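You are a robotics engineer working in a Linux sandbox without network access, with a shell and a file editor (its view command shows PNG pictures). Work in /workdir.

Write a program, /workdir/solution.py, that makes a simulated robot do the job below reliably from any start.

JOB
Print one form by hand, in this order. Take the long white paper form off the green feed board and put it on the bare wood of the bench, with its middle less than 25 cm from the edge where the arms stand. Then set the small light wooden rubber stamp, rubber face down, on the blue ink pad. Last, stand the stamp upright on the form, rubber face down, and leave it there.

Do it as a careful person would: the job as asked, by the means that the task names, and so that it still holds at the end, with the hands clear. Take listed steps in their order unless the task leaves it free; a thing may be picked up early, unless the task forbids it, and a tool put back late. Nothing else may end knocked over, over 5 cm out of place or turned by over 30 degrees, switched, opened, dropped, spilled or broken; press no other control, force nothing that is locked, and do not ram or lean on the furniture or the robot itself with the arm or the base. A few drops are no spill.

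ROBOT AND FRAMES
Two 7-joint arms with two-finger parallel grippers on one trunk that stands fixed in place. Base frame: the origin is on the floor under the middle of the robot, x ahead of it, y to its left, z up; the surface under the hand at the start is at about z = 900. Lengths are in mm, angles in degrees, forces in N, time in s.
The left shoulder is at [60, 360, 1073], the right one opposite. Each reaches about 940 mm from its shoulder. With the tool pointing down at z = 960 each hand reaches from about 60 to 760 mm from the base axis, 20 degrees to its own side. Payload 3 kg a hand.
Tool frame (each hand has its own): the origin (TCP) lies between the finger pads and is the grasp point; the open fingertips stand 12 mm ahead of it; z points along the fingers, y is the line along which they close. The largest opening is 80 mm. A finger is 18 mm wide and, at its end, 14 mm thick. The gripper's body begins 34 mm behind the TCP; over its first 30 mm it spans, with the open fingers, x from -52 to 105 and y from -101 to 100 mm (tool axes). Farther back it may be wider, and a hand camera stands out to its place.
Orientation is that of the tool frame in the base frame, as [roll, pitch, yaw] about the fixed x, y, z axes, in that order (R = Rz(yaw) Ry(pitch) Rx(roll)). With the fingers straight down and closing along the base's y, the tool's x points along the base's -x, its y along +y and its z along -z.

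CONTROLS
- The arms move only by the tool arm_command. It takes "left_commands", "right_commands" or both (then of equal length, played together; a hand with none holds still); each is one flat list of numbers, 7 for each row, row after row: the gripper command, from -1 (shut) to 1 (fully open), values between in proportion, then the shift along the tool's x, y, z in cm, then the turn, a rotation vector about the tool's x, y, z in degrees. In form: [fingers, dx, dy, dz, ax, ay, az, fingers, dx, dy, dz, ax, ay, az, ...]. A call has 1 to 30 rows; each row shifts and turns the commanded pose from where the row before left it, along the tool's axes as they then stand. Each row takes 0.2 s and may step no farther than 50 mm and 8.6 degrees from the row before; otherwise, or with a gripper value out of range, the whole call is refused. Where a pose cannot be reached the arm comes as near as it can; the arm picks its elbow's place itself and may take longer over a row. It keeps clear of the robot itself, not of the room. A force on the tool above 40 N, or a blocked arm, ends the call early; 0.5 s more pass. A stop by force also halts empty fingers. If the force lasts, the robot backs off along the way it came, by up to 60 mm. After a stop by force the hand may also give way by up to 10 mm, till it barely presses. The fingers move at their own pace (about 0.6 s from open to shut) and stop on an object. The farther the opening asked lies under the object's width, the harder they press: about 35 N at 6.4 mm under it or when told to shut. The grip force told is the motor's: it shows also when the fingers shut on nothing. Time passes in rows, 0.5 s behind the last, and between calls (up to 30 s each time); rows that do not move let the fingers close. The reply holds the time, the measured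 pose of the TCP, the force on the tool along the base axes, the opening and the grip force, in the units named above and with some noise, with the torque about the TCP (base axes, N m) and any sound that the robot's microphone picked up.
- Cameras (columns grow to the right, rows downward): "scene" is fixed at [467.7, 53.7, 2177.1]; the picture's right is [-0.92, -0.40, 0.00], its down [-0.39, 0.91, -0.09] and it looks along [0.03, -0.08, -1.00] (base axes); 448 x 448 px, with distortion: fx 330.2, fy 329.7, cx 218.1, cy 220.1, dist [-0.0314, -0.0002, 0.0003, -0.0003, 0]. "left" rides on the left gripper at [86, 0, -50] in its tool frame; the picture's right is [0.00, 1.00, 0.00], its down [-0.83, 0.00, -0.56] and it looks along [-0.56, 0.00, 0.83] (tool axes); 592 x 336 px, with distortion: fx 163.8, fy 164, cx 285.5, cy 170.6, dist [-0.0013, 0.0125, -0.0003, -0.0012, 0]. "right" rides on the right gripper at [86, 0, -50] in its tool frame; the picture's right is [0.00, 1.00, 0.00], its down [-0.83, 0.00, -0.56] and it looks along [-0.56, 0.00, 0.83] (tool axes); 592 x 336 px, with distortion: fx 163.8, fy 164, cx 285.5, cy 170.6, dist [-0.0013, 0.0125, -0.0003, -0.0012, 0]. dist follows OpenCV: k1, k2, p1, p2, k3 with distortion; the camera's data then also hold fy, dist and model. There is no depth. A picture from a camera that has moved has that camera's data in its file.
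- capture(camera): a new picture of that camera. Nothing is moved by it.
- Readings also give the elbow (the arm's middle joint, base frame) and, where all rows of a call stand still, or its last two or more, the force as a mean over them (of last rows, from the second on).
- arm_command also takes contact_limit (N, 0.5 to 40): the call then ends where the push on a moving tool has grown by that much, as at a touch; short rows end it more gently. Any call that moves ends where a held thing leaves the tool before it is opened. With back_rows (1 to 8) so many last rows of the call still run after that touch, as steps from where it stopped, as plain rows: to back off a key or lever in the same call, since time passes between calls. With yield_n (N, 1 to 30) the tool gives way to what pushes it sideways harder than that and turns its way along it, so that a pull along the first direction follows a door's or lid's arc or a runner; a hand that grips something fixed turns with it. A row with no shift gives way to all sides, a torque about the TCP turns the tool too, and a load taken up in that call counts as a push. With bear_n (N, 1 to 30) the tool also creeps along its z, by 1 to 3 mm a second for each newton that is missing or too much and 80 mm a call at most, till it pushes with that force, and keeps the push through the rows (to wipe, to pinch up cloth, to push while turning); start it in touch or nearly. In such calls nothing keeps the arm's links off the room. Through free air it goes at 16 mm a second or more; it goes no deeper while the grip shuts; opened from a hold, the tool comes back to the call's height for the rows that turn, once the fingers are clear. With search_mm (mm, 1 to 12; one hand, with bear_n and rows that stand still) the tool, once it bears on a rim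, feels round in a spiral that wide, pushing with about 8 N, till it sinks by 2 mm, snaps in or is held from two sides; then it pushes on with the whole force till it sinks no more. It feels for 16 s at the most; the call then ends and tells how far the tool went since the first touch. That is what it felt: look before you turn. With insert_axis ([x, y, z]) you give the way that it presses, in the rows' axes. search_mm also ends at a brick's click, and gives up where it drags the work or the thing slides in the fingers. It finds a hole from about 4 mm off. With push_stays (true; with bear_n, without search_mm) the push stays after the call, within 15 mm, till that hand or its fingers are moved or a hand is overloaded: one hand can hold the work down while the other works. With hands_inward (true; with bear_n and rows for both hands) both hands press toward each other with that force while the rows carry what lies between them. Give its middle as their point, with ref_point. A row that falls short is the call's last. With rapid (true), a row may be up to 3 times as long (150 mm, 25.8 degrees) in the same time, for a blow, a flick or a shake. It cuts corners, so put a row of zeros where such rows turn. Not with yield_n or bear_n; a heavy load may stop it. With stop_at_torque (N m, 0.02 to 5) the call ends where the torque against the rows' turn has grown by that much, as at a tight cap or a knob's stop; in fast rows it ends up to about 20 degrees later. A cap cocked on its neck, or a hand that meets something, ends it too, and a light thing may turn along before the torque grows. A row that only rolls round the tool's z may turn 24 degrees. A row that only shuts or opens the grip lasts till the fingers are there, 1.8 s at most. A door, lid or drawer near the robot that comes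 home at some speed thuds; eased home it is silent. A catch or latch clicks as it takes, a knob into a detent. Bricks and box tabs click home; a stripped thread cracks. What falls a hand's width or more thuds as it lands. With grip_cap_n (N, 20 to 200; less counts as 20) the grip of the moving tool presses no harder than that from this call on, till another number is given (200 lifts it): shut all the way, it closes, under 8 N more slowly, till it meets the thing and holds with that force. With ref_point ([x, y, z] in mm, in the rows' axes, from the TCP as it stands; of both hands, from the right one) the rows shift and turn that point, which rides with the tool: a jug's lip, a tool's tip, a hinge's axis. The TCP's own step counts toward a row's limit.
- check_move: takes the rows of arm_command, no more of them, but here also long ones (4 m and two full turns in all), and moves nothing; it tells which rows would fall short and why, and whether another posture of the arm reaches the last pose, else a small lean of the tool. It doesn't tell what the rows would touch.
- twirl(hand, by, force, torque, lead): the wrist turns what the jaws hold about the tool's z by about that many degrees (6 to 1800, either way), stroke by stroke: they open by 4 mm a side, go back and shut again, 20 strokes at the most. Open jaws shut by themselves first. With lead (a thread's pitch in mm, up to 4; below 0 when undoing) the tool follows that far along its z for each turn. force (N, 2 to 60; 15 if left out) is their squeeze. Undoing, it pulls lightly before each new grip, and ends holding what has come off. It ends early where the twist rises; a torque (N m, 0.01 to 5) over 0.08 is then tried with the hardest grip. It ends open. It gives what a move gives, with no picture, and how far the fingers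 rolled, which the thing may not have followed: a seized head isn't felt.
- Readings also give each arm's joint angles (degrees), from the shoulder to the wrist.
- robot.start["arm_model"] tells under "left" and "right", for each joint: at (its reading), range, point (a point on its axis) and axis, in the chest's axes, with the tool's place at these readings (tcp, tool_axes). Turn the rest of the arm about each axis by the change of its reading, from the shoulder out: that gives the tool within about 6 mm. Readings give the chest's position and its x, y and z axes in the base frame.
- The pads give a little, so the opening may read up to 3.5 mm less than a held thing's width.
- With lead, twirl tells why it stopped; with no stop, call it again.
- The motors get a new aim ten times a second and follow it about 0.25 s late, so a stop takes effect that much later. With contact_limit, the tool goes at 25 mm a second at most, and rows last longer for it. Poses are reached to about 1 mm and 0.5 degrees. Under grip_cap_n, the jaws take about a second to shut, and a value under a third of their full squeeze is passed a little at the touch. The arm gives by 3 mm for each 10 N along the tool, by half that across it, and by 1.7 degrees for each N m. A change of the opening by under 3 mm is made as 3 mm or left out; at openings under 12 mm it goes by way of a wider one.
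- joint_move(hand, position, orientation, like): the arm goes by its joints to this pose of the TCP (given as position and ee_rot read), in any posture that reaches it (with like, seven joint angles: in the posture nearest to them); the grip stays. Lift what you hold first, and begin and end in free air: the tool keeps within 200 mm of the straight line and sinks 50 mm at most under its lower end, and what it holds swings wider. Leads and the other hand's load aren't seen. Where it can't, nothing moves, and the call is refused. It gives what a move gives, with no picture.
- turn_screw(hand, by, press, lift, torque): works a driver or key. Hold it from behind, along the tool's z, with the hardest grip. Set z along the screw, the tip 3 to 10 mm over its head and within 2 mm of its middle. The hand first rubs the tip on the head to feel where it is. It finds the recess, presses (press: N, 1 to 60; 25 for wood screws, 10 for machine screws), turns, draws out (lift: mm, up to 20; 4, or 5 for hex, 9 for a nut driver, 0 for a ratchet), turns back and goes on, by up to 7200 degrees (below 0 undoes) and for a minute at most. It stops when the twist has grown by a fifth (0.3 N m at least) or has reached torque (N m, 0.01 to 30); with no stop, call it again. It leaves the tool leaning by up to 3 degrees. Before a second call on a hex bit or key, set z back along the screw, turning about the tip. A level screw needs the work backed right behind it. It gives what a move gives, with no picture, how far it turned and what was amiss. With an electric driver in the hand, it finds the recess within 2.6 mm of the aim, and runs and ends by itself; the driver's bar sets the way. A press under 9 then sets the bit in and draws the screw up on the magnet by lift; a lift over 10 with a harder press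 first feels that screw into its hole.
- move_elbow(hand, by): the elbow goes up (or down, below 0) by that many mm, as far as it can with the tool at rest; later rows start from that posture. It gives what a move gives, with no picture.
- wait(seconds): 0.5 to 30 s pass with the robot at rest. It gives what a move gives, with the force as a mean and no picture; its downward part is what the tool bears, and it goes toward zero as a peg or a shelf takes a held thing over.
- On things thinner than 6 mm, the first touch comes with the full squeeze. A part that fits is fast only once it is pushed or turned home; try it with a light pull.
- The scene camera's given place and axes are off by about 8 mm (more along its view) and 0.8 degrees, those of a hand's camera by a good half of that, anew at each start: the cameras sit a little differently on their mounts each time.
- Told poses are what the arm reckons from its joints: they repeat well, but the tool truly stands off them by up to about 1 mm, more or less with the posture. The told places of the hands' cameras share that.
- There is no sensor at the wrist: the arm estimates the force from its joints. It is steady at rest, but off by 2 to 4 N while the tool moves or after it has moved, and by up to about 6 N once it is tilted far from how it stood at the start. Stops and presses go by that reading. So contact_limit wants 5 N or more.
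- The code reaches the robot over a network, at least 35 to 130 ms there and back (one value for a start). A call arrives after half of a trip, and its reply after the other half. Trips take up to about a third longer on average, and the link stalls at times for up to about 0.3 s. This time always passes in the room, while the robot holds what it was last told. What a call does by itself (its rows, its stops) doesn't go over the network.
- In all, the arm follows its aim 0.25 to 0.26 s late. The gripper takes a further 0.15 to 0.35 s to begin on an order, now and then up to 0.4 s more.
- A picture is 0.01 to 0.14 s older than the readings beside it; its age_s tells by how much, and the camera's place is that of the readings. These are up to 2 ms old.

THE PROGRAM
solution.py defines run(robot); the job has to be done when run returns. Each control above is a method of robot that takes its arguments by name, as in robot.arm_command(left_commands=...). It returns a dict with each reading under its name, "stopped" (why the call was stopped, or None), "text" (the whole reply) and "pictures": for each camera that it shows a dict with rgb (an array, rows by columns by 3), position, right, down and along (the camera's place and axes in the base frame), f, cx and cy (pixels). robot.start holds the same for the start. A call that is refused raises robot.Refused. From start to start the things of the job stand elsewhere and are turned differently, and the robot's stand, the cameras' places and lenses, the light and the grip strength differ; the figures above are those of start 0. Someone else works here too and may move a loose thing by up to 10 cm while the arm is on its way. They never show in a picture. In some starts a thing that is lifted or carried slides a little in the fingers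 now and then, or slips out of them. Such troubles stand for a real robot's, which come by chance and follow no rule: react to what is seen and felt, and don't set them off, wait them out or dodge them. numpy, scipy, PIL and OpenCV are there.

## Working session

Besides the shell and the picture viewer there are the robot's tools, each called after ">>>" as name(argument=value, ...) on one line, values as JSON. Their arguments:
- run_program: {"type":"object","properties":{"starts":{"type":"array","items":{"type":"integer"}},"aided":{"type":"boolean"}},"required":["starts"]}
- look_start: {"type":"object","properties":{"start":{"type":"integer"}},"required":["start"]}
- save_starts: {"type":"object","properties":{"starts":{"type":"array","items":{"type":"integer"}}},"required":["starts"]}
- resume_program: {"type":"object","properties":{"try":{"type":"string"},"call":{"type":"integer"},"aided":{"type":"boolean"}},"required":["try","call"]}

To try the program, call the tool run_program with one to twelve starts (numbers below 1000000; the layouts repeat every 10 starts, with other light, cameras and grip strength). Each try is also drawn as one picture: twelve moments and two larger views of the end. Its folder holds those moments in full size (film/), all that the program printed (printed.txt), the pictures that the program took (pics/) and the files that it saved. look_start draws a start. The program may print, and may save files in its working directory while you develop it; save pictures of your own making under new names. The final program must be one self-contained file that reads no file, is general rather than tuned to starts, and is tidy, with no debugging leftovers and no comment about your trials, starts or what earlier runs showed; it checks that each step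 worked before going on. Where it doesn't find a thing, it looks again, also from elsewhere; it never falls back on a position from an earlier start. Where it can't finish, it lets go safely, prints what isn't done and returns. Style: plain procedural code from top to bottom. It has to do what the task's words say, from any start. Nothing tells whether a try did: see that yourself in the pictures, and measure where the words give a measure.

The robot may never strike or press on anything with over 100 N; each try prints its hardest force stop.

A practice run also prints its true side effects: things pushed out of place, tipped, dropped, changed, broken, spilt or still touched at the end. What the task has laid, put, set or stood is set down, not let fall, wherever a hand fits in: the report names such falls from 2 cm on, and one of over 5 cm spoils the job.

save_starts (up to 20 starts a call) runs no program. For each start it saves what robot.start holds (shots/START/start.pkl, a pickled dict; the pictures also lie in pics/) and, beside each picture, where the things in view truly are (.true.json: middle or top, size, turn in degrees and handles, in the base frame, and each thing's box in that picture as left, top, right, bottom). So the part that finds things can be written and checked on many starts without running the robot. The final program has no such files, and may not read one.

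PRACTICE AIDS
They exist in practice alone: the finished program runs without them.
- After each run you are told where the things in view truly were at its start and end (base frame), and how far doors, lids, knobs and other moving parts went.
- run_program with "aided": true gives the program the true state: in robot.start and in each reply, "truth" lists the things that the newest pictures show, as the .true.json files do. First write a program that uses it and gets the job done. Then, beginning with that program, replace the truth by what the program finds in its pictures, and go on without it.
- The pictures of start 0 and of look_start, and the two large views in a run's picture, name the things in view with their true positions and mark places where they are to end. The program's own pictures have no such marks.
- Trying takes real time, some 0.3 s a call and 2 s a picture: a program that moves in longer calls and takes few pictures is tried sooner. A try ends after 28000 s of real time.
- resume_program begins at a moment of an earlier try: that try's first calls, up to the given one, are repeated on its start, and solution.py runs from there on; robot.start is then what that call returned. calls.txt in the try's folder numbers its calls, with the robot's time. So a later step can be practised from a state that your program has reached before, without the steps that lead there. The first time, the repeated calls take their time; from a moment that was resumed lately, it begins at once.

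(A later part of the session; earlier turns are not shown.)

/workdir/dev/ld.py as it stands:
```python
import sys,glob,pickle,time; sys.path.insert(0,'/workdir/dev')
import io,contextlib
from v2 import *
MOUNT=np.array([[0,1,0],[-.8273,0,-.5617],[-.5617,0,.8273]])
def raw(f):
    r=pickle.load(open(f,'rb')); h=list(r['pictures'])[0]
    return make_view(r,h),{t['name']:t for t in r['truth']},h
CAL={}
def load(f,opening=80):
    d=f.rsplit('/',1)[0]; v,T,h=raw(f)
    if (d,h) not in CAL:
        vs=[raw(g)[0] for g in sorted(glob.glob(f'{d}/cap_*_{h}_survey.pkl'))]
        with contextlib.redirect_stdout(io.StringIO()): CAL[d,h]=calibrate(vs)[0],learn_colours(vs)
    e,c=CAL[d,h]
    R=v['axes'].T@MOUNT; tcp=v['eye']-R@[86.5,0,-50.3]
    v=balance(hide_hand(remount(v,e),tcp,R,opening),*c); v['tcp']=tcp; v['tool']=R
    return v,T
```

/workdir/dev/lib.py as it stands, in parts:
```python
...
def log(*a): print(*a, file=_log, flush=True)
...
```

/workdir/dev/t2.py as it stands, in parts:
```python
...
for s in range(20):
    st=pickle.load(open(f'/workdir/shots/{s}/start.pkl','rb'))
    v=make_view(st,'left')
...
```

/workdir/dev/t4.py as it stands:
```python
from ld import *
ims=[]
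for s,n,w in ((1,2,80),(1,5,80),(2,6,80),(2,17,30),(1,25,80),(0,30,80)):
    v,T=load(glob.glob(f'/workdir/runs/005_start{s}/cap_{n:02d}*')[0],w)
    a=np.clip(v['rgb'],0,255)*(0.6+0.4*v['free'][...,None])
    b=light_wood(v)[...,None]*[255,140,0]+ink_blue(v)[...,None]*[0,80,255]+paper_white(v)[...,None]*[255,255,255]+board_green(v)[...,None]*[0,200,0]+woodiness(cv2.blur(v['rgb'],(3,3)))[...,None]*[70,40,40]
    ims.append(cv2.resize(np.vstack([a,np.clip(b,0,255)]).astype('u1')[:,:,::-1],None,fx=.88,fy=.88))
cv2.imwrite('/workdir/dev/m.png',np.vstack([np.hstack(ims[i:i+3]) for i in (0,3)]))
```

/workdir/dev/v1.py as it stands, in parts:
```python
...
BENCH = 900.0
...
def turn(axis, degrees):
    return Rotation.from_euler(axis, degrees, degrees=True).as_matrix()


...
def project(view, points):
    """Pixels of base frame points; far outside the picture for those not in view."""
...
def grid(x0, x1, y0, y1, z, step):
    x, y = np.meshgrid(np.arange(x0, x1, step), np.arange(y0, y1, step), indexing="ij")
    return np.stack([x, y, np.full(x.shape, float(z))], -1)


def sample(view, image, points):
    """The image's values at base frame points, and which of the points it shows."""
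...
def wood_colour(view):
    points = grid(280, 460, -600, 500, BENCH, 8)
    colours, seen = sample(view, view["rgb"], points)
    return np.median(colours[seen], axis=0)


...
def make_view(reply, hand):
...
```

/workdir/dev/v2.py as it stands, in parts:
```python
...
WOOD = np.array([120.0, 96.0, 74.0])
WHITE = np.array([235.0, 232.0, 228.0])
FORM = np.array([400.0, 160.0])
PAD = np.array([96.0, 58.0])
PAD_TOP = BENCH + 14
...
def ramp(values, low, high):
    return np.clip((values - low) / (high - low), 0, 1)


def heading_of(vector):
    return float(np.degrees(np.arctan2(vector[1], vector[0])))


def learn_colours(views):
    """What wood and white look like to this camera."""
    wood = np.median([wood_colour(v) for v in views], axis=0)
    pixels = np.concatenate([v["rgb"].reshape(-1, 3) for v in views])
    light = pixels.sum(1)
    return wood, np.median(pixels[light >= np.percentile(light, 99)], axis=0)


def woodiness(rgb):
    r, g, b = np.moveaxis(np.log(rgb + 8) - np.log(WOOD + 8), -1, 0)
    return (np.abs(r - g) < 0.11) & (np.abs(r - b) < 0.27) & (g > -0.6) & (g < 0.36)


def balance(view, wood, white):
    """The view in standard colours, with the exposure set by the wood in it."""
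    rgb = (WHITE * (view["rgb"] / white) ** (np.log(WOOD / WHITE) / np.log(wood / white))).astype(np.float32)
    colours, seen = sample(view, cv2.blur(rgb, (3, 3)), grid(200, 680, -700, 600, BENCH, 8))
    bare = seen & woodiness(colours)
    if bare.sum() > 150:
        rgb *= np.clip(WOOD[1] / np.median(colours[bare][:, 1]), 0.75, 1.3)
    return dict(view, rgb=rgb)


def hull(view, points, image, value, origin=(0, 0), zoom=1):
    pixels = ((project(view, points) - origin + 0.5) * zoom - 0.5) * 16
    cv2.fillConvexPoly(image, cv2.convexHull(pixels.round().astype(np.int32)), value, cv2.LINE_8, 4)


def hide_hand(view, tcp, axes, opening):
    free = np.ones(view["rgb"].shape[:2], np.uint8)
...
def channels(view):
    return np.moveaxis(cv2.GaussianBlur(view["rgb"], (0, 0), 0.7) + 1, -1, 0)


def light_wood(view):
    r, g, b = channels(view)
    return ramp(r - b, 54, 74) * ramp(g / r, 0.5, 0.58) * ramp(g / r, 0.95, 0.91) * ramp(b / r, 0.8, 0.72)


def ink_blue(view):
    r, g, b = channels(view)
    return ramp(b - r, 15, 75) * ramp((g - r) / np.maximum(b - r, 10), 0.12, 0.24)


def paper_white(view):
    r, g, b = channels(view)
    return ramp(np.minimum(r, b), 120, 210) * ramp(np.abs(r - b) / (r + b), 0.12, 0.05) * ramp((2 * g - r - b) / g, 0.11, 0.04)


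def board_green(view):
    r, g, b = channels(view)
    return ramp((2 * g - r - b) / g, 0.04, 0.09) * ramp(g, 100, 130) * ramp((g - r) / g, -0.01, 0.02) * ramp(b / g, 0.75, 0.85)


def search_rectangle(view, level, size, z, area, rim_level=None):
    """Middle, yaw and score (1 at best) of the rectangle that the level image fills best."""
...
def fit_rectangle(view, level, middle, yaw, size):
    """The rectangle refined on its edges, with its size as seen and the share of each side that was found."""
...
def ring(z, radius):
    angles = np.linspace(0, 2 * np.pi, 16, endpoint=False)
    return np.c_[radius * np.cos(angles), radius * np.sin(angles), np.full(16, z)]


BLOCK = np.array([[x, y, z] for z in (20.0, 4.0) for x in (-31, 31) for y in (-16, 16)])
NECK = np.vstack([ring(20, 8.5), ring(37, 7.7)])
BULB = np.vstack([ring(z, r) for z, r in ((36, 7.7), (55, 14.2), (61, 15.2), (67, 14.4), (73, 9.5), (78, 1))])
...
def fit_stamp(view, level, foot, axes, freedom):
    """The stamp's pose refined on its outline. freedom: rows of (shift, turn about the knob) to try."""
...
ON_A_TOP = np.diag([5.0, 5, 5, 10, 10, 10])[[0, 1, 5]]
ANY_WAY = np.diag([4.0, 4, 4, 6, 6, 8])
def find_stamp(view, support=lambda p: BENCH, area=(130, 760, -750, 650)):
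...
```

View /workdir/dev/m.png

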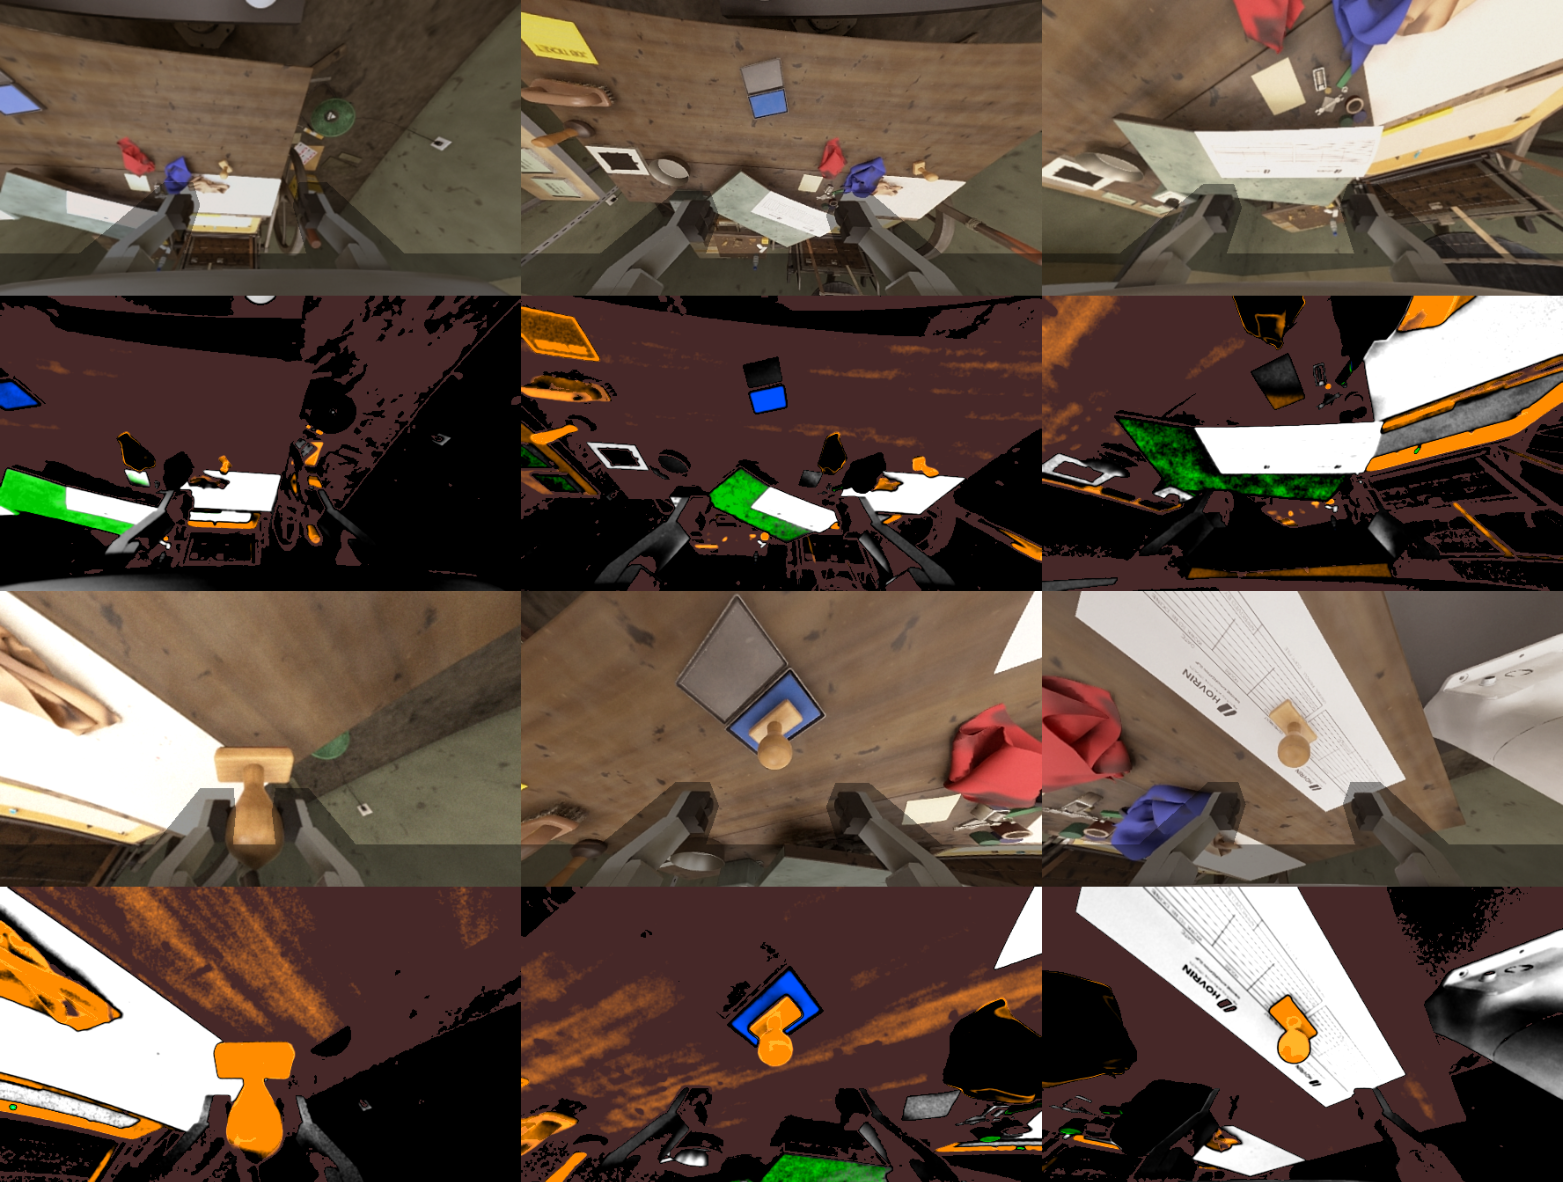

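```bash
cd /workdir
cat > dev/t5.py <<'E'
from ld import *
for s in range(20):
    st=pickle.load(open(f'/workdir/shots/{s}/start.pkl','rb')); out=''
    for h in ('left','right'):
        v=make_view(st,h); px=cv2.blur(v['rgb'],(3,3)).reshape(-1,3); L=px.sum(1)
        w=np.median(px[L>=np.percentile(L,98)],0)
        c,seen=sample(v,v['rgb'],grid(400,640,-600,500,900,8)); wd=np.median(c[seen],0)
        n=wd/w*w[1]; n=n/n[1]
        out+=f'{h[0]} white {w.round()} wood {wd.round()} rel {n[0]:.2f} {n[2]:.2f} g {wd[1]/w[1]:.2f} | '
    print(s,out.replace('. ',' ').replace('.]',']'))
E
cd dev; python t5.py
```

```text
0 l white [227 225 227] wood [107  88  74] rel 1.20 0.84 g 0.39 | r white [229 224 225] wood [105  87  74] rel 1.18 0.85 g 0.39 | 
1 l white [224 253 255] wood [104 100  92] rel 1.17 0.91 g 0.40 | r white [241 243 250] wood [113  98  86] rel 1.17 0.85 g 0.40 | 
2 l white [253 251 246] wood [131 105  81] rel 1.24 0.78 g 0.42 | r white [243 238 233] wood [116  92  72] rel 1.24 0.80 g 0.39 | 
3 l white [216 209 204] wood [95 77 59] rel 1.20 0.79 g 0.37 | r white [207 200 193] wood [90 73 57] rel 1.18 0.80 g 0.37 | 
4 l white [253 250 250] wood [108  86  70] rel 1.24 0.82 g 0.34 | r white [203 190 179] wood [85 66 52] rel 1.20 0.83 g 0.35 | 
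5 l white [255 255 254] wood [139 111  85] rel 1.26 0.77 g 0.43 | r white [245 242 237] wood [125 105  82] rel 1.18 0.80 g 0.43 | 
6 l white [225 222 219] wood [106  84  68] rel 1.24 0.81 g 0.38 | r white [255 255 254] wood [119  98  82] rel 1.21 0.83 g 0.39 | 
7 l white [255 254 253] wood [135 106  84] rel 1.27 0.79 g 0.42 | r white [225 212 206] wood [112  86  66] rel 1.23 0.79 g 0.40 | 
8 l white [248 246 248] wood [119  97  82] rel 1.22 0.83 g 0.39 | r white [235 226 221] wood [107  84  69] rel 1.22 0.84 g 0.37 | 
9 l white [253 250 248] wood [108  87  69] rel 1.23 0.80 g 0.35 | r white [188 191 193] wood [76 62 52] rel 1.24 0.82 g 0.33 | 
10 l white [221 220 218] wood [86 70 58] rel 1.23 0.84 g 0.32 | r white [207 205 206] wood [84 70 57] rel 1.19 0.82 g 0.34 | 
11 l white [236 234 236] wood [93 77 66] rel 1.21 0.86 g 0.33 | r white [233 236 241] wood [101  86  75] rel 1.19 0.85 g 0.36 | 
12 l white [251 243 232] wood [92 72 55] rel 1.23 0.80 g 0.30 | r white [230 221 213] wood [94 74 56] rel 1.22 0.79 g 0.34 | 
13 l white [215 203 195] wood [98 74 56] rel 1.25 0.78 g 0.37 | r white [210 206 203] wood [92 75 60] rel 1.20 0.81 g 0.37 | 
14 l white [255 255 255] wood [138 116  94] rel 1.18 0.81 g 0.46 | r white [240 230 228] wood [123  98  77] rel 1.21 0.79 g 0.43 | 
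15 l white [254 254 252] wood [132 103  79] rel 1.29 0.78 g 0.40 | r white [230 217 210] wood [112  87  66] rel 1.22 0.79 g 0.40 | 
16 l white [255 255 254] wood [127  99  77] rel 1.28 0.78 g 0.39 | r white [253 226 212] wood [117  84  64] rel 1.24 0.81 g 0.37 | 
17 l white [210 207 204] wood [93 77 62] rel 1.19 0.81 g 0.37 | r white [255 250 243] wood [105  85  67] rel 1.21 0.81 g 0.34 | 
18 l white [254 253 235] wood [111  83  62] rel 1.33 0.81 g 0.33 | r white [252 246 241] wood [105  83  68] rel 1.23 0.83 g 0.34 | 
19 l white [239 237 233] wood [118  97  79] rel 1.20 0.82 g 0.41 | r white [243 226 218] wood [108  82  67] rel 1.23 0.85 g 0.36 | 
```

```bash
cd /workdir; python - <<'E'
s=open('dev/v2.py').read()
a=s.index('def learn_colours'); b=s.index('def hull')
s=s[:a]+'''def learn_colours(views):
    """Channel gains and a gamma that bring this camera's white and wood to their standard colours."""
    wood = np.median([wood_colour(v) for v in views], axis=0)
    pixels = np.concatenate([cv2.blur(v["rgb"], (3, 3)).reshape(-1, 3) for v in views])
    light = pixels.sum(1)
    white = np.median(pixels[light >= np.percentile(light, 98.5)], axis=0)
    gamma = np.log(WOOD[1] / WHITE[1]) / np.log(wood[1] / white[1])
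    by_white, by_wood = WHITE / white ** gamma, WOOD / wood ** gamma
    trust = 0.4 if white.max() > 250 else 0.2
    return by_white ** (1 - trust) * by_wood ** trust, gamma


def bare_wood(rgb):
    r, g, b = np.moveaxis(np.log(rgb + 1), -1, 0)
    return (np.abs(r + b - 2 * g) < 0.16) & (r - b > 0.2) & (r - b < 0.9) & (np.abs(g - np.log(WOOD[1]) + 0.1) < 0.48)


def balance(view, gains, gamma):
    """The view in standard colours, exposed by the wood in it, and how yellow that wood gets."""
    rgb = (gains * view["rgb"] ** gamma).astype(np.float32)
    colours, seen = sample(view, cv2.blur(rgb, (3, 3)), grid(200, 640, -700, 600, BENCH, 6))
    wood = colours[seen & bare_wood(colours)]
    if len(wood) < 200:
        wood = WOOD[None] * [1.05, 1, 0.95]
    exposure = float(np.clip(WOOD[1] / np.median(wood[:, 1]), 0.75, 1.3))
    return dict(view, rgb=rgb * exposure, yellow=exposure * np.percentile(wood[:, 0] - wood[:, 2], 90))


'''+s[b:]
s=s.replace('ramp(r - b, 54, 74) * ramp(g / r, 0.5, 0.58) * ramp(g / r, 0.95, 0.91) * ramp(b / r, 0.8, 0.72)','ramp((r - b) / view["yellow"], 1.05, 1.45) * ramp(g / r, 0.5, 0.58) * ramp(g / r, 0.95, 0.91) * ramp(b / r, 0.82, 0.76)')
s+='''

def find_pad(view):
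    level = ink_blue(view)
    view = dict(view, free=view["free"] * (cv2.dilate(light_wood(view), np.ones((5, 5))) < 0.7).astype(np.uint8))
    points = grid(130, 720, -800, 600, PAD_TOP, 4)
    values, seen = sample(view, level, points)
    blue = cv2.blur(values * seen, (13, 13))
    x, y, _ = points[np.unravel_index(blue.argmax(), blue.shape)]
    middle, yaw, score = search_rectangle(view, level, PAD, PAD_TOP, (x - 120, x + 120, y - 120, y + 120))
    return dict(fit_rectangle(view, level, middle, yaw, PAD), score=score)


def find_form(view, z):
    level = paper_white(view)
    on_board = z > BENCH + 40
    area = (450, 1300, -750, 500) if on_board else (50, 800, -750, 700)
    middle, yaw, score = search_rectangle(view, level, FORM, z, area, board_green(view) if on_board else None)
    return dict(fit_rectangle(view, level, middle, yaw, FORM), score=score)


def find_bench_edge(views):
    """A point of the bench's front edge, and the bench's axes (inward, along, up)."""
    across = np.arange(-350, 351, 10.0)
    levels = [(channels(v)[0] - channels(v)[2]).astype(np.float32) for v in views]
    best = (-1.0, None, None)
    for yaw in np.arange(-15, 15.1, 0.5):
        axes = turn("z", yaw)
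        points = grid(60, 420, across[0], across[-1], BENCH, 3) @ axes.T
        total = count = 0
        for view, level in zip(views, levels):
            values, seen = sample(view, np.clip(level, 0, 45), points)
            both = seen[4:] & seen[:-4]
            total, count = total + ((values[4:] - values[:-4]) * both).sum(1), count + both.sum(1)
        rise = cv2.GaussianBlur(total / np.maximum(count, 80), (1, 5), 0).ravel()
        if rise.max() > best[0]:
            best = (rise.max(), axes @ [66 + 3 * rise.argmax(), 0, BENCH], axes)
    return best
'''
open('dev/v2.py','w').write(s)
E
sed -i 's/woodiness/bare_wood/' dev/t4.py
cat > dev/t6.py <<'E'
from ld import *
def dy(a,b): return round((a-b+90)%180-90,1)
for s in (0,1,2,8,9):
    d=f'/workdir/runs/005_start{s}'
    L=lambda n,w=80: load(glob.glob(f'{d}/cap_{n:02d}*')[0],w)
    t=time.time()
    vs=[L(n) for n in range(6)]
    sc,o,ax=find_bench_edge([v for v,_ in vs]); b=vs[2][1]['front bench strip']
    print(s,'edge',round(sc),round((np.array(b['top'])-o)@ax[:,0]-120,1),dy(heading_of(ax[:,0]),b['yaw']+90),round(time.time()-t,1))
    for n,z in ((5,986),(6,986),(7,986),(12,900),(13,900),(29,900),(30,900)):
        v,T=L(n,30 if n==29 else 80); t=time.time(); f=find_form(v,z)
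        if 'overtime form' not in T: print('  form',n,'none',round(f['score'],2)); continue
        c=np.array(T['overtime form']['own_corners'])
        print('  form',n,round(f['score'],2),(f['middle']-T['overtime form']['centre']).round(1)[:2],dy(f['yaw'],heading_of(c[3]-c[2])),f['size'].round(),f['found'].round(1),round(time.time()-t,1))
    for n in (5,24,25,26,27):
        v,T=L(n,30 if n==24 else 80); t=time.time(); f=find_pad(v)
        print('  pad',n,round(f['score'],2),(f['middle']-T['stamp pad']['top']).round(1)[:2],dy(f['yaw'],T['stamp pad']['yaw']),f['size'].round(),f['found'].round(1),round(time.time()-t,1))
E
cd dev; python t6.py 2>&1 | sed 's/  */ /g' | head -42
```

```text
0 edge 22 5.2 0.5 1.6
 form 5 0.41 [ 3.6 -0.1] -0.2 [400. 165.] [0. 1. 0.3 0.7] 0.2
 form 6 0.77 [ 0.3 -3. ] 0.9 [404. 170.] [0.8 1. 0.8 1. ] 0.2
 form 7 0.55 [-2.8 -5. ] 1.0 [400. 165.] [0.7 0. 0.6 0.9] 0.2
 form 12 0.96 [ 0.6 -0.2] 0.4 [401. 160.] [1. 1. 1. 1.] 0.1
 form 13 0.79 [-3.1 0.3] 0.5 [400. 159.] [0.4 1. 0.8 1. ] 0.1
 form 29 0.61 [0. 0.5] 0.3 [401. 160.] [0.6 0.2 0.8 0.5] 0.1
 form 30 0.63 [0.1 0.4] 0.2 [401. 161.] [0.4 0.1 0.8 1. ] 0.1
 pad 5 0.82 [1.4 0.8] -0.2 [98. 61.] [1. 1. 1. 1.] 0.1
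 pad 24 0.59 [-1.2 -0. ] -0.1 [98. 60.] [0.2 1. 1. 0.6] 0.1
 pad 25 0.51 [-1.2 0.3] -0.1 [98. 60.] [0.2 1. 1. 0.8] 0.1
 pad 26 0.51 [-1. 0.3] 0.1 [99. 61.] [0.6 1. 1. 0.6] 0.1
 pad 27 0.51 [-0.8 0.6] -0.2 [99. 61.] [0.6 1. 1. 0.6] 0.1
1 edge 24 1.1 0.0 1.6
 form 5 0.7 [1.8 0.6] -0.1 [406. 168.] [0.4 1. 0.6 1. ] 0.2
 form 6 0.79 [-0.9 -2.6] 0.4 [401. 168.] [0.8 1. 0.8 1. ] 0.2
 form 7 0.56 [-1.4 -5.3] 0.6 [400. 164.] [0.7 0. 0.6 0.8] 0.2
 form 12 0.92 [ 0.9 -0. ] 0.0 [399. 160.] [1. 1. 1. 1.] 0.1
 form 13 0.88 [-0.5 0.8] 0.1 [402. 160.] [0.8 1. 1. 1. ] 0.1
 form 29 0.74 [0.8 0.5] 0.0 [399. 159.] [1. 0.7 0.8 0.6] 0.1
 form 30 0.69 [0.7 0.3] -0.1 [398. 160.] [0.8 0.7 0.8 0.8] 0.1
 pad 5 0.79 [-0.2 -0.8] 0.3 [99. 62.] [1. 1. 1. 1.] 0.1
 pad 24 0.69 [-0.8 -0.4] 0.2 [98. 61.] [1. 0.8 1. 0.3] 0.1
 pad 25 0.51 [-0.8 -0.7] 0.1 [98. 61.] [1. 0.8 1. 0.5] 0.1
 pad 26 0.53 [-0.3 -1.7] 0.1 [98. 61.] [1. 1. 1. 0.4] 0.1
 pad 27 0.53 [-0.5 -1.7] -0.1 [97. 62.] [1. 1. 1. 0.6] 0.1
2 edge 23 1.6 0.0 1.5
 form 5 0.53 [127.9 243. ] -0.5 [400. 169.] [0. 0. 0.2 0.7] 0.2
 form 6 0.59 [29.1 56.1] 0.9 [400. 171.] [0. 0. 0.8 0.9] 0.2
 form 7 0.44 [-0.2 -1.8] 0.8 [400. 166.] [0.7 0. 0.6 0.9] 0.2
 form 12 0.92 [0.7 0.5] 0.3 [401. 161.] [1. 1. 1. 1.] 0.1
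 form 13 0.85 [-1.9 3.2] 0.4 [403. 160.] [0.6 1. 0.8 1. ] 0.1
 form 29 0.82 [0.1 0.2] 0.4 [402. 160.] [1. 1. 1. 0.6] 0.1
 form 30 0.75 [0.3 0.9] 0.3 [403. 161.] [1. 1. 1. 0.7] 0.1
 pad 5 0.84 [0.4 0.1] 0.2 [98. 61.] [1. 1. 1. 1.] 0.1
 pad 24 0.68 [-0.9 -0.4] 0.3 [98. 60.] [1. 0.7 1. 0.4] 0.1
 pad 25 0.48 [-0.8 -0.1] 0.3 [98. 60.] [1. 0.6 1. 0.6] 0.1
 pad 26 0.46 [-0.3 -1.6] 0.2 [97. 60.] [1. 1. 1. 0.4] 0.1
 pad 27 0.49 [-0.4 -1.4] 0.2 [97. 61.] [1. 1. 1. 0.2] 0.1
8 edge 21 2.0 0.0 1.6
 form 5 0.66 [ 2.4 -0.7] 0.3 [400. 167.] [0. 1. 0.6 1. ] 0.2
 form 6 0.79 [ 1.2 -2.1] 0.9 [403. 169.] [0.8 1. 0.9 1. ] 0.2
```

```bash
cd /workdir; cat > dev/t7.py <<'E'
from ld import *
def dy(a,b): return round((a-b+90)%180-90,1)
for s in (0,1,2,8,9):
    d=f'/workdir/runs/005_start{s}'
    L=lambda n,w=80: load(glob.glob(f'{d}/cap_{n:02d}*')[0],w)
    out=[]
    for n in (2,15,16,20,21,22,25,30):
        v,T=L(n); t=time.time(); f=find_stamp(v,lambda p:914 if n==25 else 900); g=T.get('rubber stamp')
        if not f or not g: out.append(f'{n}: {f and f["match"]} {bool(g)}'); continue
        e=(f['foot']-g['centre'])[:2]
        out.append(f"{n}: m{f['match']:.2f} e{e[0]:.1f},{e[1]:.1f} y{dy(heading_of(f['axes'][:,0]),g['yaw'])} up{f['axes'][2,2]:.0f} {time.time()-t:.1f}s")
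    for n in (17,18,23,24):
        v,T=L(n,30); g=T['rubber stamp']
        foot=np.array([*g['centre'][:2],g['foot_top_z'][0]]); A=turn('z',g['yaw'])
        f=fit_stamp(v,light_wood(v),foot+[3,-2,3],turn('xz',[4,6])@A,ANY_WAY); e=f['foot']-foot
        out.append(f"H{n}: m{f['match']:.2f} e{e[0]:.1f},{e[1]:.1f},{e[2]:.1f} y{dy(heading_of(f['axes'][:,0]),g['yaw'])} tilt{np.degrees(np.arccos(f['axes'][2,2])):.1f}")
    print(s,' | '.join(out))
E
cd dev; python t7.py
```

```text
0 2: m0.89 e0.8,-0.8 y-8.0 up1 0.3s | 15: m0.95 e0.8,-0.8 y-4.2 up1 0.1s | 16: m0.94 e-0.4,-0.4 y-6.5 up1 0.1s | 20: m0.89 e-0.5,2.2 y8.7 up1 0.1s | 21: m0.93 e0.6,-0.8 y-3.4 up1 0.0s | 22: m0.93 e0.7,-0.7 y-1.2 up1 0.0s | 25: m0.87 e1.8,-0.0 y-6.0 up1 0.0s | 30: m0.91 e0.3,-0.1 y-4.2 up1 0.0s | H17: m0.90 e8.2,2.5,-16.1 y0.9 tilt3.4 | H18: m0.92 e2.2,-3.0,-10.3 y-3.0 tilt2.3 | H23: m0.84 e7.3,-2.6,-18.5 y0.1 tilt11.4 | H24: m0.79 e14.6,-1.0,-21.7 y2.7 tilt8.8
1 2: m0.91 e-4.5,1.4 y-5.2 up1 0.4s | 15: m0.94 e0.5,-0.4 y-5.6 up1 0.1s | 16: m0.94 e-0.5,0.2 y-4.4 up1 0.1s | 20: m0.91 e1.5,0.9 y6.9 up1 0.1s | 21: m0.94 e1.0,-0.1 y5.5 up1 0.1s | 22: m0.94 e0.4,-1.7 y7.3 up1 0.0s | 25: m0.88 e0.6,-1.0 y5.0 up1 0.0s | 30: m0.91 e0.3,-0.7 y-10.7 up1 0.0s | H17: m0.91 e8.4,-3.9,-19.1 y-1.6 tilt5.1 | H18: m0.92 e4.7,-5.3,-13.1 y-2.2 tilt3.5 | H23: m0.75 e5.3,7.6,-15.6 y3.1 tilt4.2 | H24: m0.74 e7.0,-5.3,-13.3 y-2.8 tilt14.0
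2 2: m0.91 e-4.2,-0.3 y4.1 up1 0.2s | 15: m0.93 e1.2,-0.1 y1.7 up1 0.2s | 16: m0.93 e0.1,-0.8 y-5.5 up1 0.2s | 20: m0.86 e-0.4,2.3 y9.5 up1 0.1s | 21: m0.93 e0.7,0.2 y4.1 up1 0.0s | 22: m0.89 e0.4,0.6 y6.7 up1 0.0s | 25: m0.85 e0.5,-1.3 y5.7 up1 0.0s | 30: m0.88 e1.6,-0.6 y-7.7 up1 0.0s | H17: m0.98 e1.1,1.5,-8.2 y-2.0 tilt5.5 | H18: m0.94 e0.2,-1.7,-6.3 y0.2 tilt8.3 | H23: m0.64 e8.9,16.0,-20.2 y2.5 tilt21.0 | H24: m0.81 e4.9,-6.3,-14.4 y3.0 tilt11.3
8 2: m0.92 e-1.4,0.0 y-8.6 up1 0.3s | 15: m0.96 e-0.2,-0.2 y-4.8 up1 0.1s | 16: m0.96 e-0.9,0.3 y-7.6 up1 0.1s | 20: m0.89 e0.7,2.0 y12.0 up1 0.1s | 21: m0.92 e2.2,0.1 y3.6 up1 0.1s | 22: m0.92 e1.8,-0.1 y3.6 up1 0.0s | 25: m0.88 e1.6,-1.7 y8.0 up1 0.0s | 30: m0.90 e1.4,0.4 y-3.5 up1 0.1s | H17: m0.91 e7.8,-0.2,-14.2 y1.1 tilt4.0 | H18: m0.87 e2.2,-4.9,-12.9 y-3.2 tilt5.9 | H23: m0.68 e10.9,7.5,-18.7 y0.2 tilt8.4 | H24: m0.91 e7.0,-5.4,-13.7 y3.7 tilt3.8
9 2: m0.89 e-1.1,1.9 y13.0 up1 0.2s | 15: m0.93 e2.3,2.1 y0.1 up1 0.2s | 16: m0.91 e1.5,1.5 y1.1 up1 0.2s | 20: m0.89 e0.3,4.0 y7.8 up1 0.3s | 21: m0.95 e0.8,2.7 y5.3 up1 0.0s | 22: m0.94 e1.0,2.7 y10.1 up1 0.1s | 25: m0.90 e3.0,0.4 y9.8 up1 0.1s | 30: m0.69 e-40.1,321.4 y-22.2 up-0 0.2s | H17: m0.96 e-2.6,0.1,-4.1 y-2.9 tilt5.1 | H18: m0.88 e1.0,-4.4,-8.2 y-2.1 tilt15.0 | H23: m0.80 e3.0,6.7,-9.5 y6.6 tilt4.8 | H24: m0.87 e8.9,-3.1,-11.4 y4.6 tilt6.3
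```

```bash
cd /workdir; cat > dev/t8.py <<'E'
from ld import *
ims=[]
for s,n,w in ((0,16,80),(1,22,80),(8,25,80),(1,30,80),(0,17,30),(1,23,30),(2,23,30),(0,24,30)):
    v,T=load(glob.glob(f'/workdir/runs/005_start{s}/cap_{n:02d}*')[0],w); g=T['rubber stamp']
    foot=np.array([*g['centre'][:2],g['foot_top_z'][0]]); A=turn('z',g['yaw'])
    c=project(v,foot+[0,0,40]).round().astype(int); h=40 if w==80 else 80; z=320//(2*h); o=c-h
    cut=lambda im: cv2.resize(cv2.copyMakeBorder(im,0,100,0,0,0)[o[1]:o[1]+2*h,o[0]:o[0]+2*h],None,fx=z,fy=z,interpolation=cv2.INTER_CUBIC)
    a=np.clip(cut(v['rgb']),0,255).astype('u1')[:,:,::-1].copy(); b=np.clip(cut(light_wood(v))*255,0,255).astype('u1')[...,None].repeat(3,2)
    for part in (BLOCK,BLOCK[:4],NECK,BULB):
        px=cv2.convexHull(((project(v,foot+part@A.T)-o+.5)*z-.5).round().astype('i4'))
        for im in (a,b): cv2.polylines(im,[px],True,(0,255,0))
    ims.append(np.vstack([a,b]))
v,T=load(glob.glob(f'/workdir/runs/005_start2/cap_06*')[0])
b=paper_white(v)[...,None]*[255,255,255]+board_green(v)[...,None]*[0,200,0]
e=np.vstack([np.clip(v['rgb'],0,255)[:320,100:420],np.clip(b,0,255)[:320,100:420]]).astype('u1')[:,:,::-1]
cv2.imwrite('/workdir/dev/m.png',np.vstack([np.hstack(ims[:4]+[e]),np.hstack(ims[4:]+[e*0])]))
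print(v['rgb'][175,240],v['rgb'][165,150],v['rgb'][205,270])
E
cd dev; python t8.py
```

```text
[238.62177 229.75536 226.97928] [184.36292 185.47775 163.3934 ] [171.22429 170.67686 150.24991]
```

View /workdir/dev/m.png

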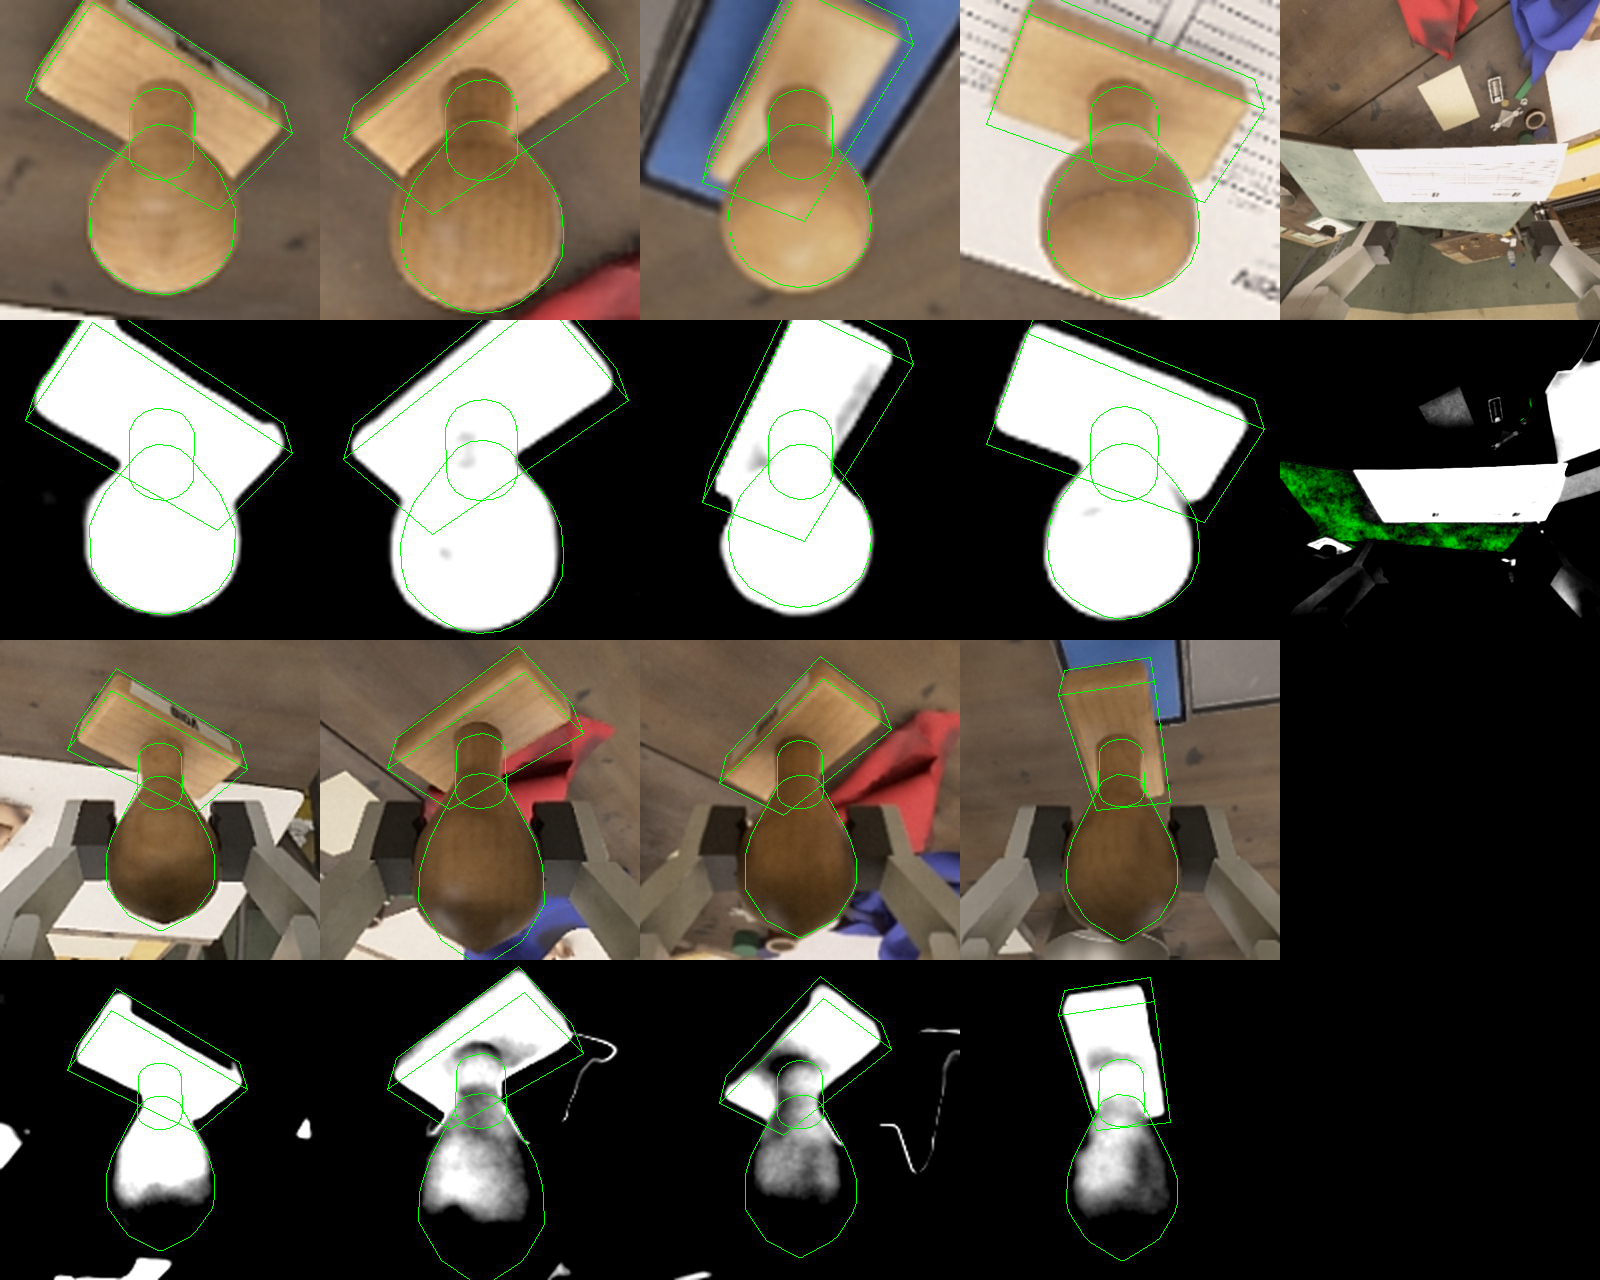

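```bash
cd /workdir; python - <<'E'
s=open('dev/v2.py').read()
s=s.replace('''    return ramp((r - b) / view["yellow"], 1.05, 1.45) * ramp(g / r, 0.5, 0.58) * ramp(g / r, 0.95, 0.91) * ramp(b / r, 0.82, 0.76)''','''    lit = ramp((r - b) / view["yellow"], 1.05, 1.45) * ramp(b / r, 0.82, 0.76)
    shaded = ramp(b / r, 0.52, 0.44) * ramp(r, 35, 50)
    return np.maximum(lit, shaded) * ramp((g - b) / np.maximum(r - b, 5), 0.25, 0.35) * ramp(g / r, 0.95, 0.91)''')
s=s.replace('ramp((g - r) / g, -0.01, 0.02)','ramp((g - r) / g, -0.06, -0.02)')
open('dev/v2.py','w').write(s)
E
cat > dev/t9.py <<'E'
from ld import *
import v2
def dy(a,b): return (a-b+90)%180-90
D=[]
for s in (0,1,2,8,9):
    for n,w in ((15,80),(16,80),(22,80),(25,80),(17,30),(18,30),(23,30),(24,30)):
        v,T=load(glob.glob(f'/workdir/runs/005_start{s}/cap_{n:02d}*')[0],w); g=T['rubber stamp']
        D.append((v,light_wood(v),np.array([*g['centre'][:2],g['foot_top_z'][0]]),g['yaw'],w))
for hx,hy,top,bot in ((31,16,20,4),(30,15,17,4),(30,15,15,4),(29.5,14.5,16,5),(29,14,15,5),(30,14,16,5)):
    v2.BLOCK=np.array([[x,y,z] for z in (top,bot) for x in (-hx,hx) for y in (-hy,hy)],float); v2.NECK=np.vstack([ring(top,8.5),ring(37,7.7)])
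    A=[];B=[]
    for v,L,foot,yaw,w in D:
        f=fit_stamp(v,L,foot+[2,-2,0],turn('z',yaw+5),ON_A_TOP if w==80 else ANY_WAY)
        e=(f['foot']-foot)@v['tool']
        (A if w==80 else B).append([*e,dy(heading_of(f['axes'][:,0]),yaw),np.degrees(np.arccos(min(1,f['axes'][2,2]))),f['match']])
    print(hx,hy,top,bot,'top',np.mean(A,0).round(2),np.std(A,0).round(1),'held',np.mean(B,0).round(2),np.std(B,0).round(1))
E
cd dev; python t9.py; python t6.py 2>&1 | sed 's/  */ /g' | grep -E "edge|form [567]"
```

```text
31 16 20 4 top [-0.91 -0.21  0.    1.94  0.    0.92] [1.2 0.6 0.  6.2 0.  0. ] held [-0.88  0.1   5.36  1.29  6.35  0.94] [2.  1.8 1.7 3.5 2.1 0. ]
30 15 17 4 top [-0.82 -0.17  0.    1.6   0.    0.95] [1.1 0.7 0.  3.3 0.  0. ] held [-1.07 -0.09  3.03  0.89  2.92  0.94] [1.7 1.  1.9 1.7 1.1 0. ]
30 15 15 4 top [-1.02 -0.2   0.    1.    0.    0.95] [1.1 0.6 0.  2.1 0.  0. ] held [-1.27 -0.18  1.63  0.92  1.96  0.94] [2.1 0.9 2.4 1.4 1.  0. ]
29.5 14.5 16 5 top [-0.69 -0.21  0.    1.36  0.    0.94] [1.1 0.6 0.  2.6 0.  0. ] held [ 0.22 -0.15  1.25  0.93  2.61  0.94] [2.2 0.9 2.5 1.2 1.2 0. ]
29 14 15 5 top [-0.67 -0.21  0.    1.14  0.    0.93] [1.2 0.7 0.  1.6 0.  0. ] held [ 0.98 -0.07 -0.35  1.24  2.31  0.93] [2.5 1.  3.1 1.1 1.  0. ]
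30 14 16 5 top [-0.76 -0.2   0.    1.29  0.    0.95] [1.1 0.6 0.  1.9 0.  0. ] held [-0.26 -0.06  1.21  1.15  2.12  0.94] [2.1 0.8 2.2 1.  1.1 0. ]
0 edge 22 5.2 0.5 1.6
 form 5 0.41 [ 3.6 -0.1] -0.2 [400. 165.] [0. 1. 0.3 0.7] 0.2
 form 6 0.77 [ 0.3 -3. ] 0.9 [404. 170.] [0.8 1. 0.8 1. ] 0.2
 form 7 0.55 [-2.8 -5. ] 1.0 [400. 165.] [0.7 0. 0.6 0.9] 0.2
1 edge 24 1.1 0.0 1.6
 form 5 0.7 [1.8 0.6] -0.1 [406. 168.] [0.4 1. 0.6 1. ] 0.2
 form 6 0.79 [-0.9 -2.6] 0.4 [401. 168.] [0.8 1. 0.8 1. ] 0.2
 form 7 0.56 [-1.4 -5.3] 0.6 [400. 164.] [0.7 0. 0.6 0.8] 0.2
2 edge 23 1.6 0.0 1.6
 form 5 0.55 [ 3.5 -2.9] -0.6 [400. 168.] [0. 1. 0.4 0.9] 0.2
 form 6 0.77 [ 1.1 -2.8] 0.4 [405. 170.] [0.8 1. 0.8 1. ] 0.2
 form 7 0.61 [-0.3 -1.8] 0.8 [400. 166.] [0.7 0. 0.6 0.9] 0.2
8 edge 21 2.0 0.0 1.6
 form 5 0.66 [ 2.4 -0.7] 0.3 [400. 167.] [0. 1. 0.6 1. ] 0.2
 form 6 0.79 [ 1.2 -2.1] 0.9 [403. 169.] [0.8 1. 0.9 1. ] 0.2
 form 7 0.62 [ 0.5 -2.8] 0.8 [400. 166.] [0.7 0. 0.6 0.9] 0.2
9 edge 24 3.6 0.0 1.5
 form 5 0.3 [-89.4 -6.3] 33.7 [382. 171.] [0. 0.2 0.2 0. ] 0.2
 form 6 0.85 [-2.6 1.5] 1.4 [399. 168.] [0.8 1. 1. 1. ] 0.2
 form 7 0.84 [-1. 0.8] 1.3 [400. 169.] [0.8 1. 1. 1. ] 0.2
```

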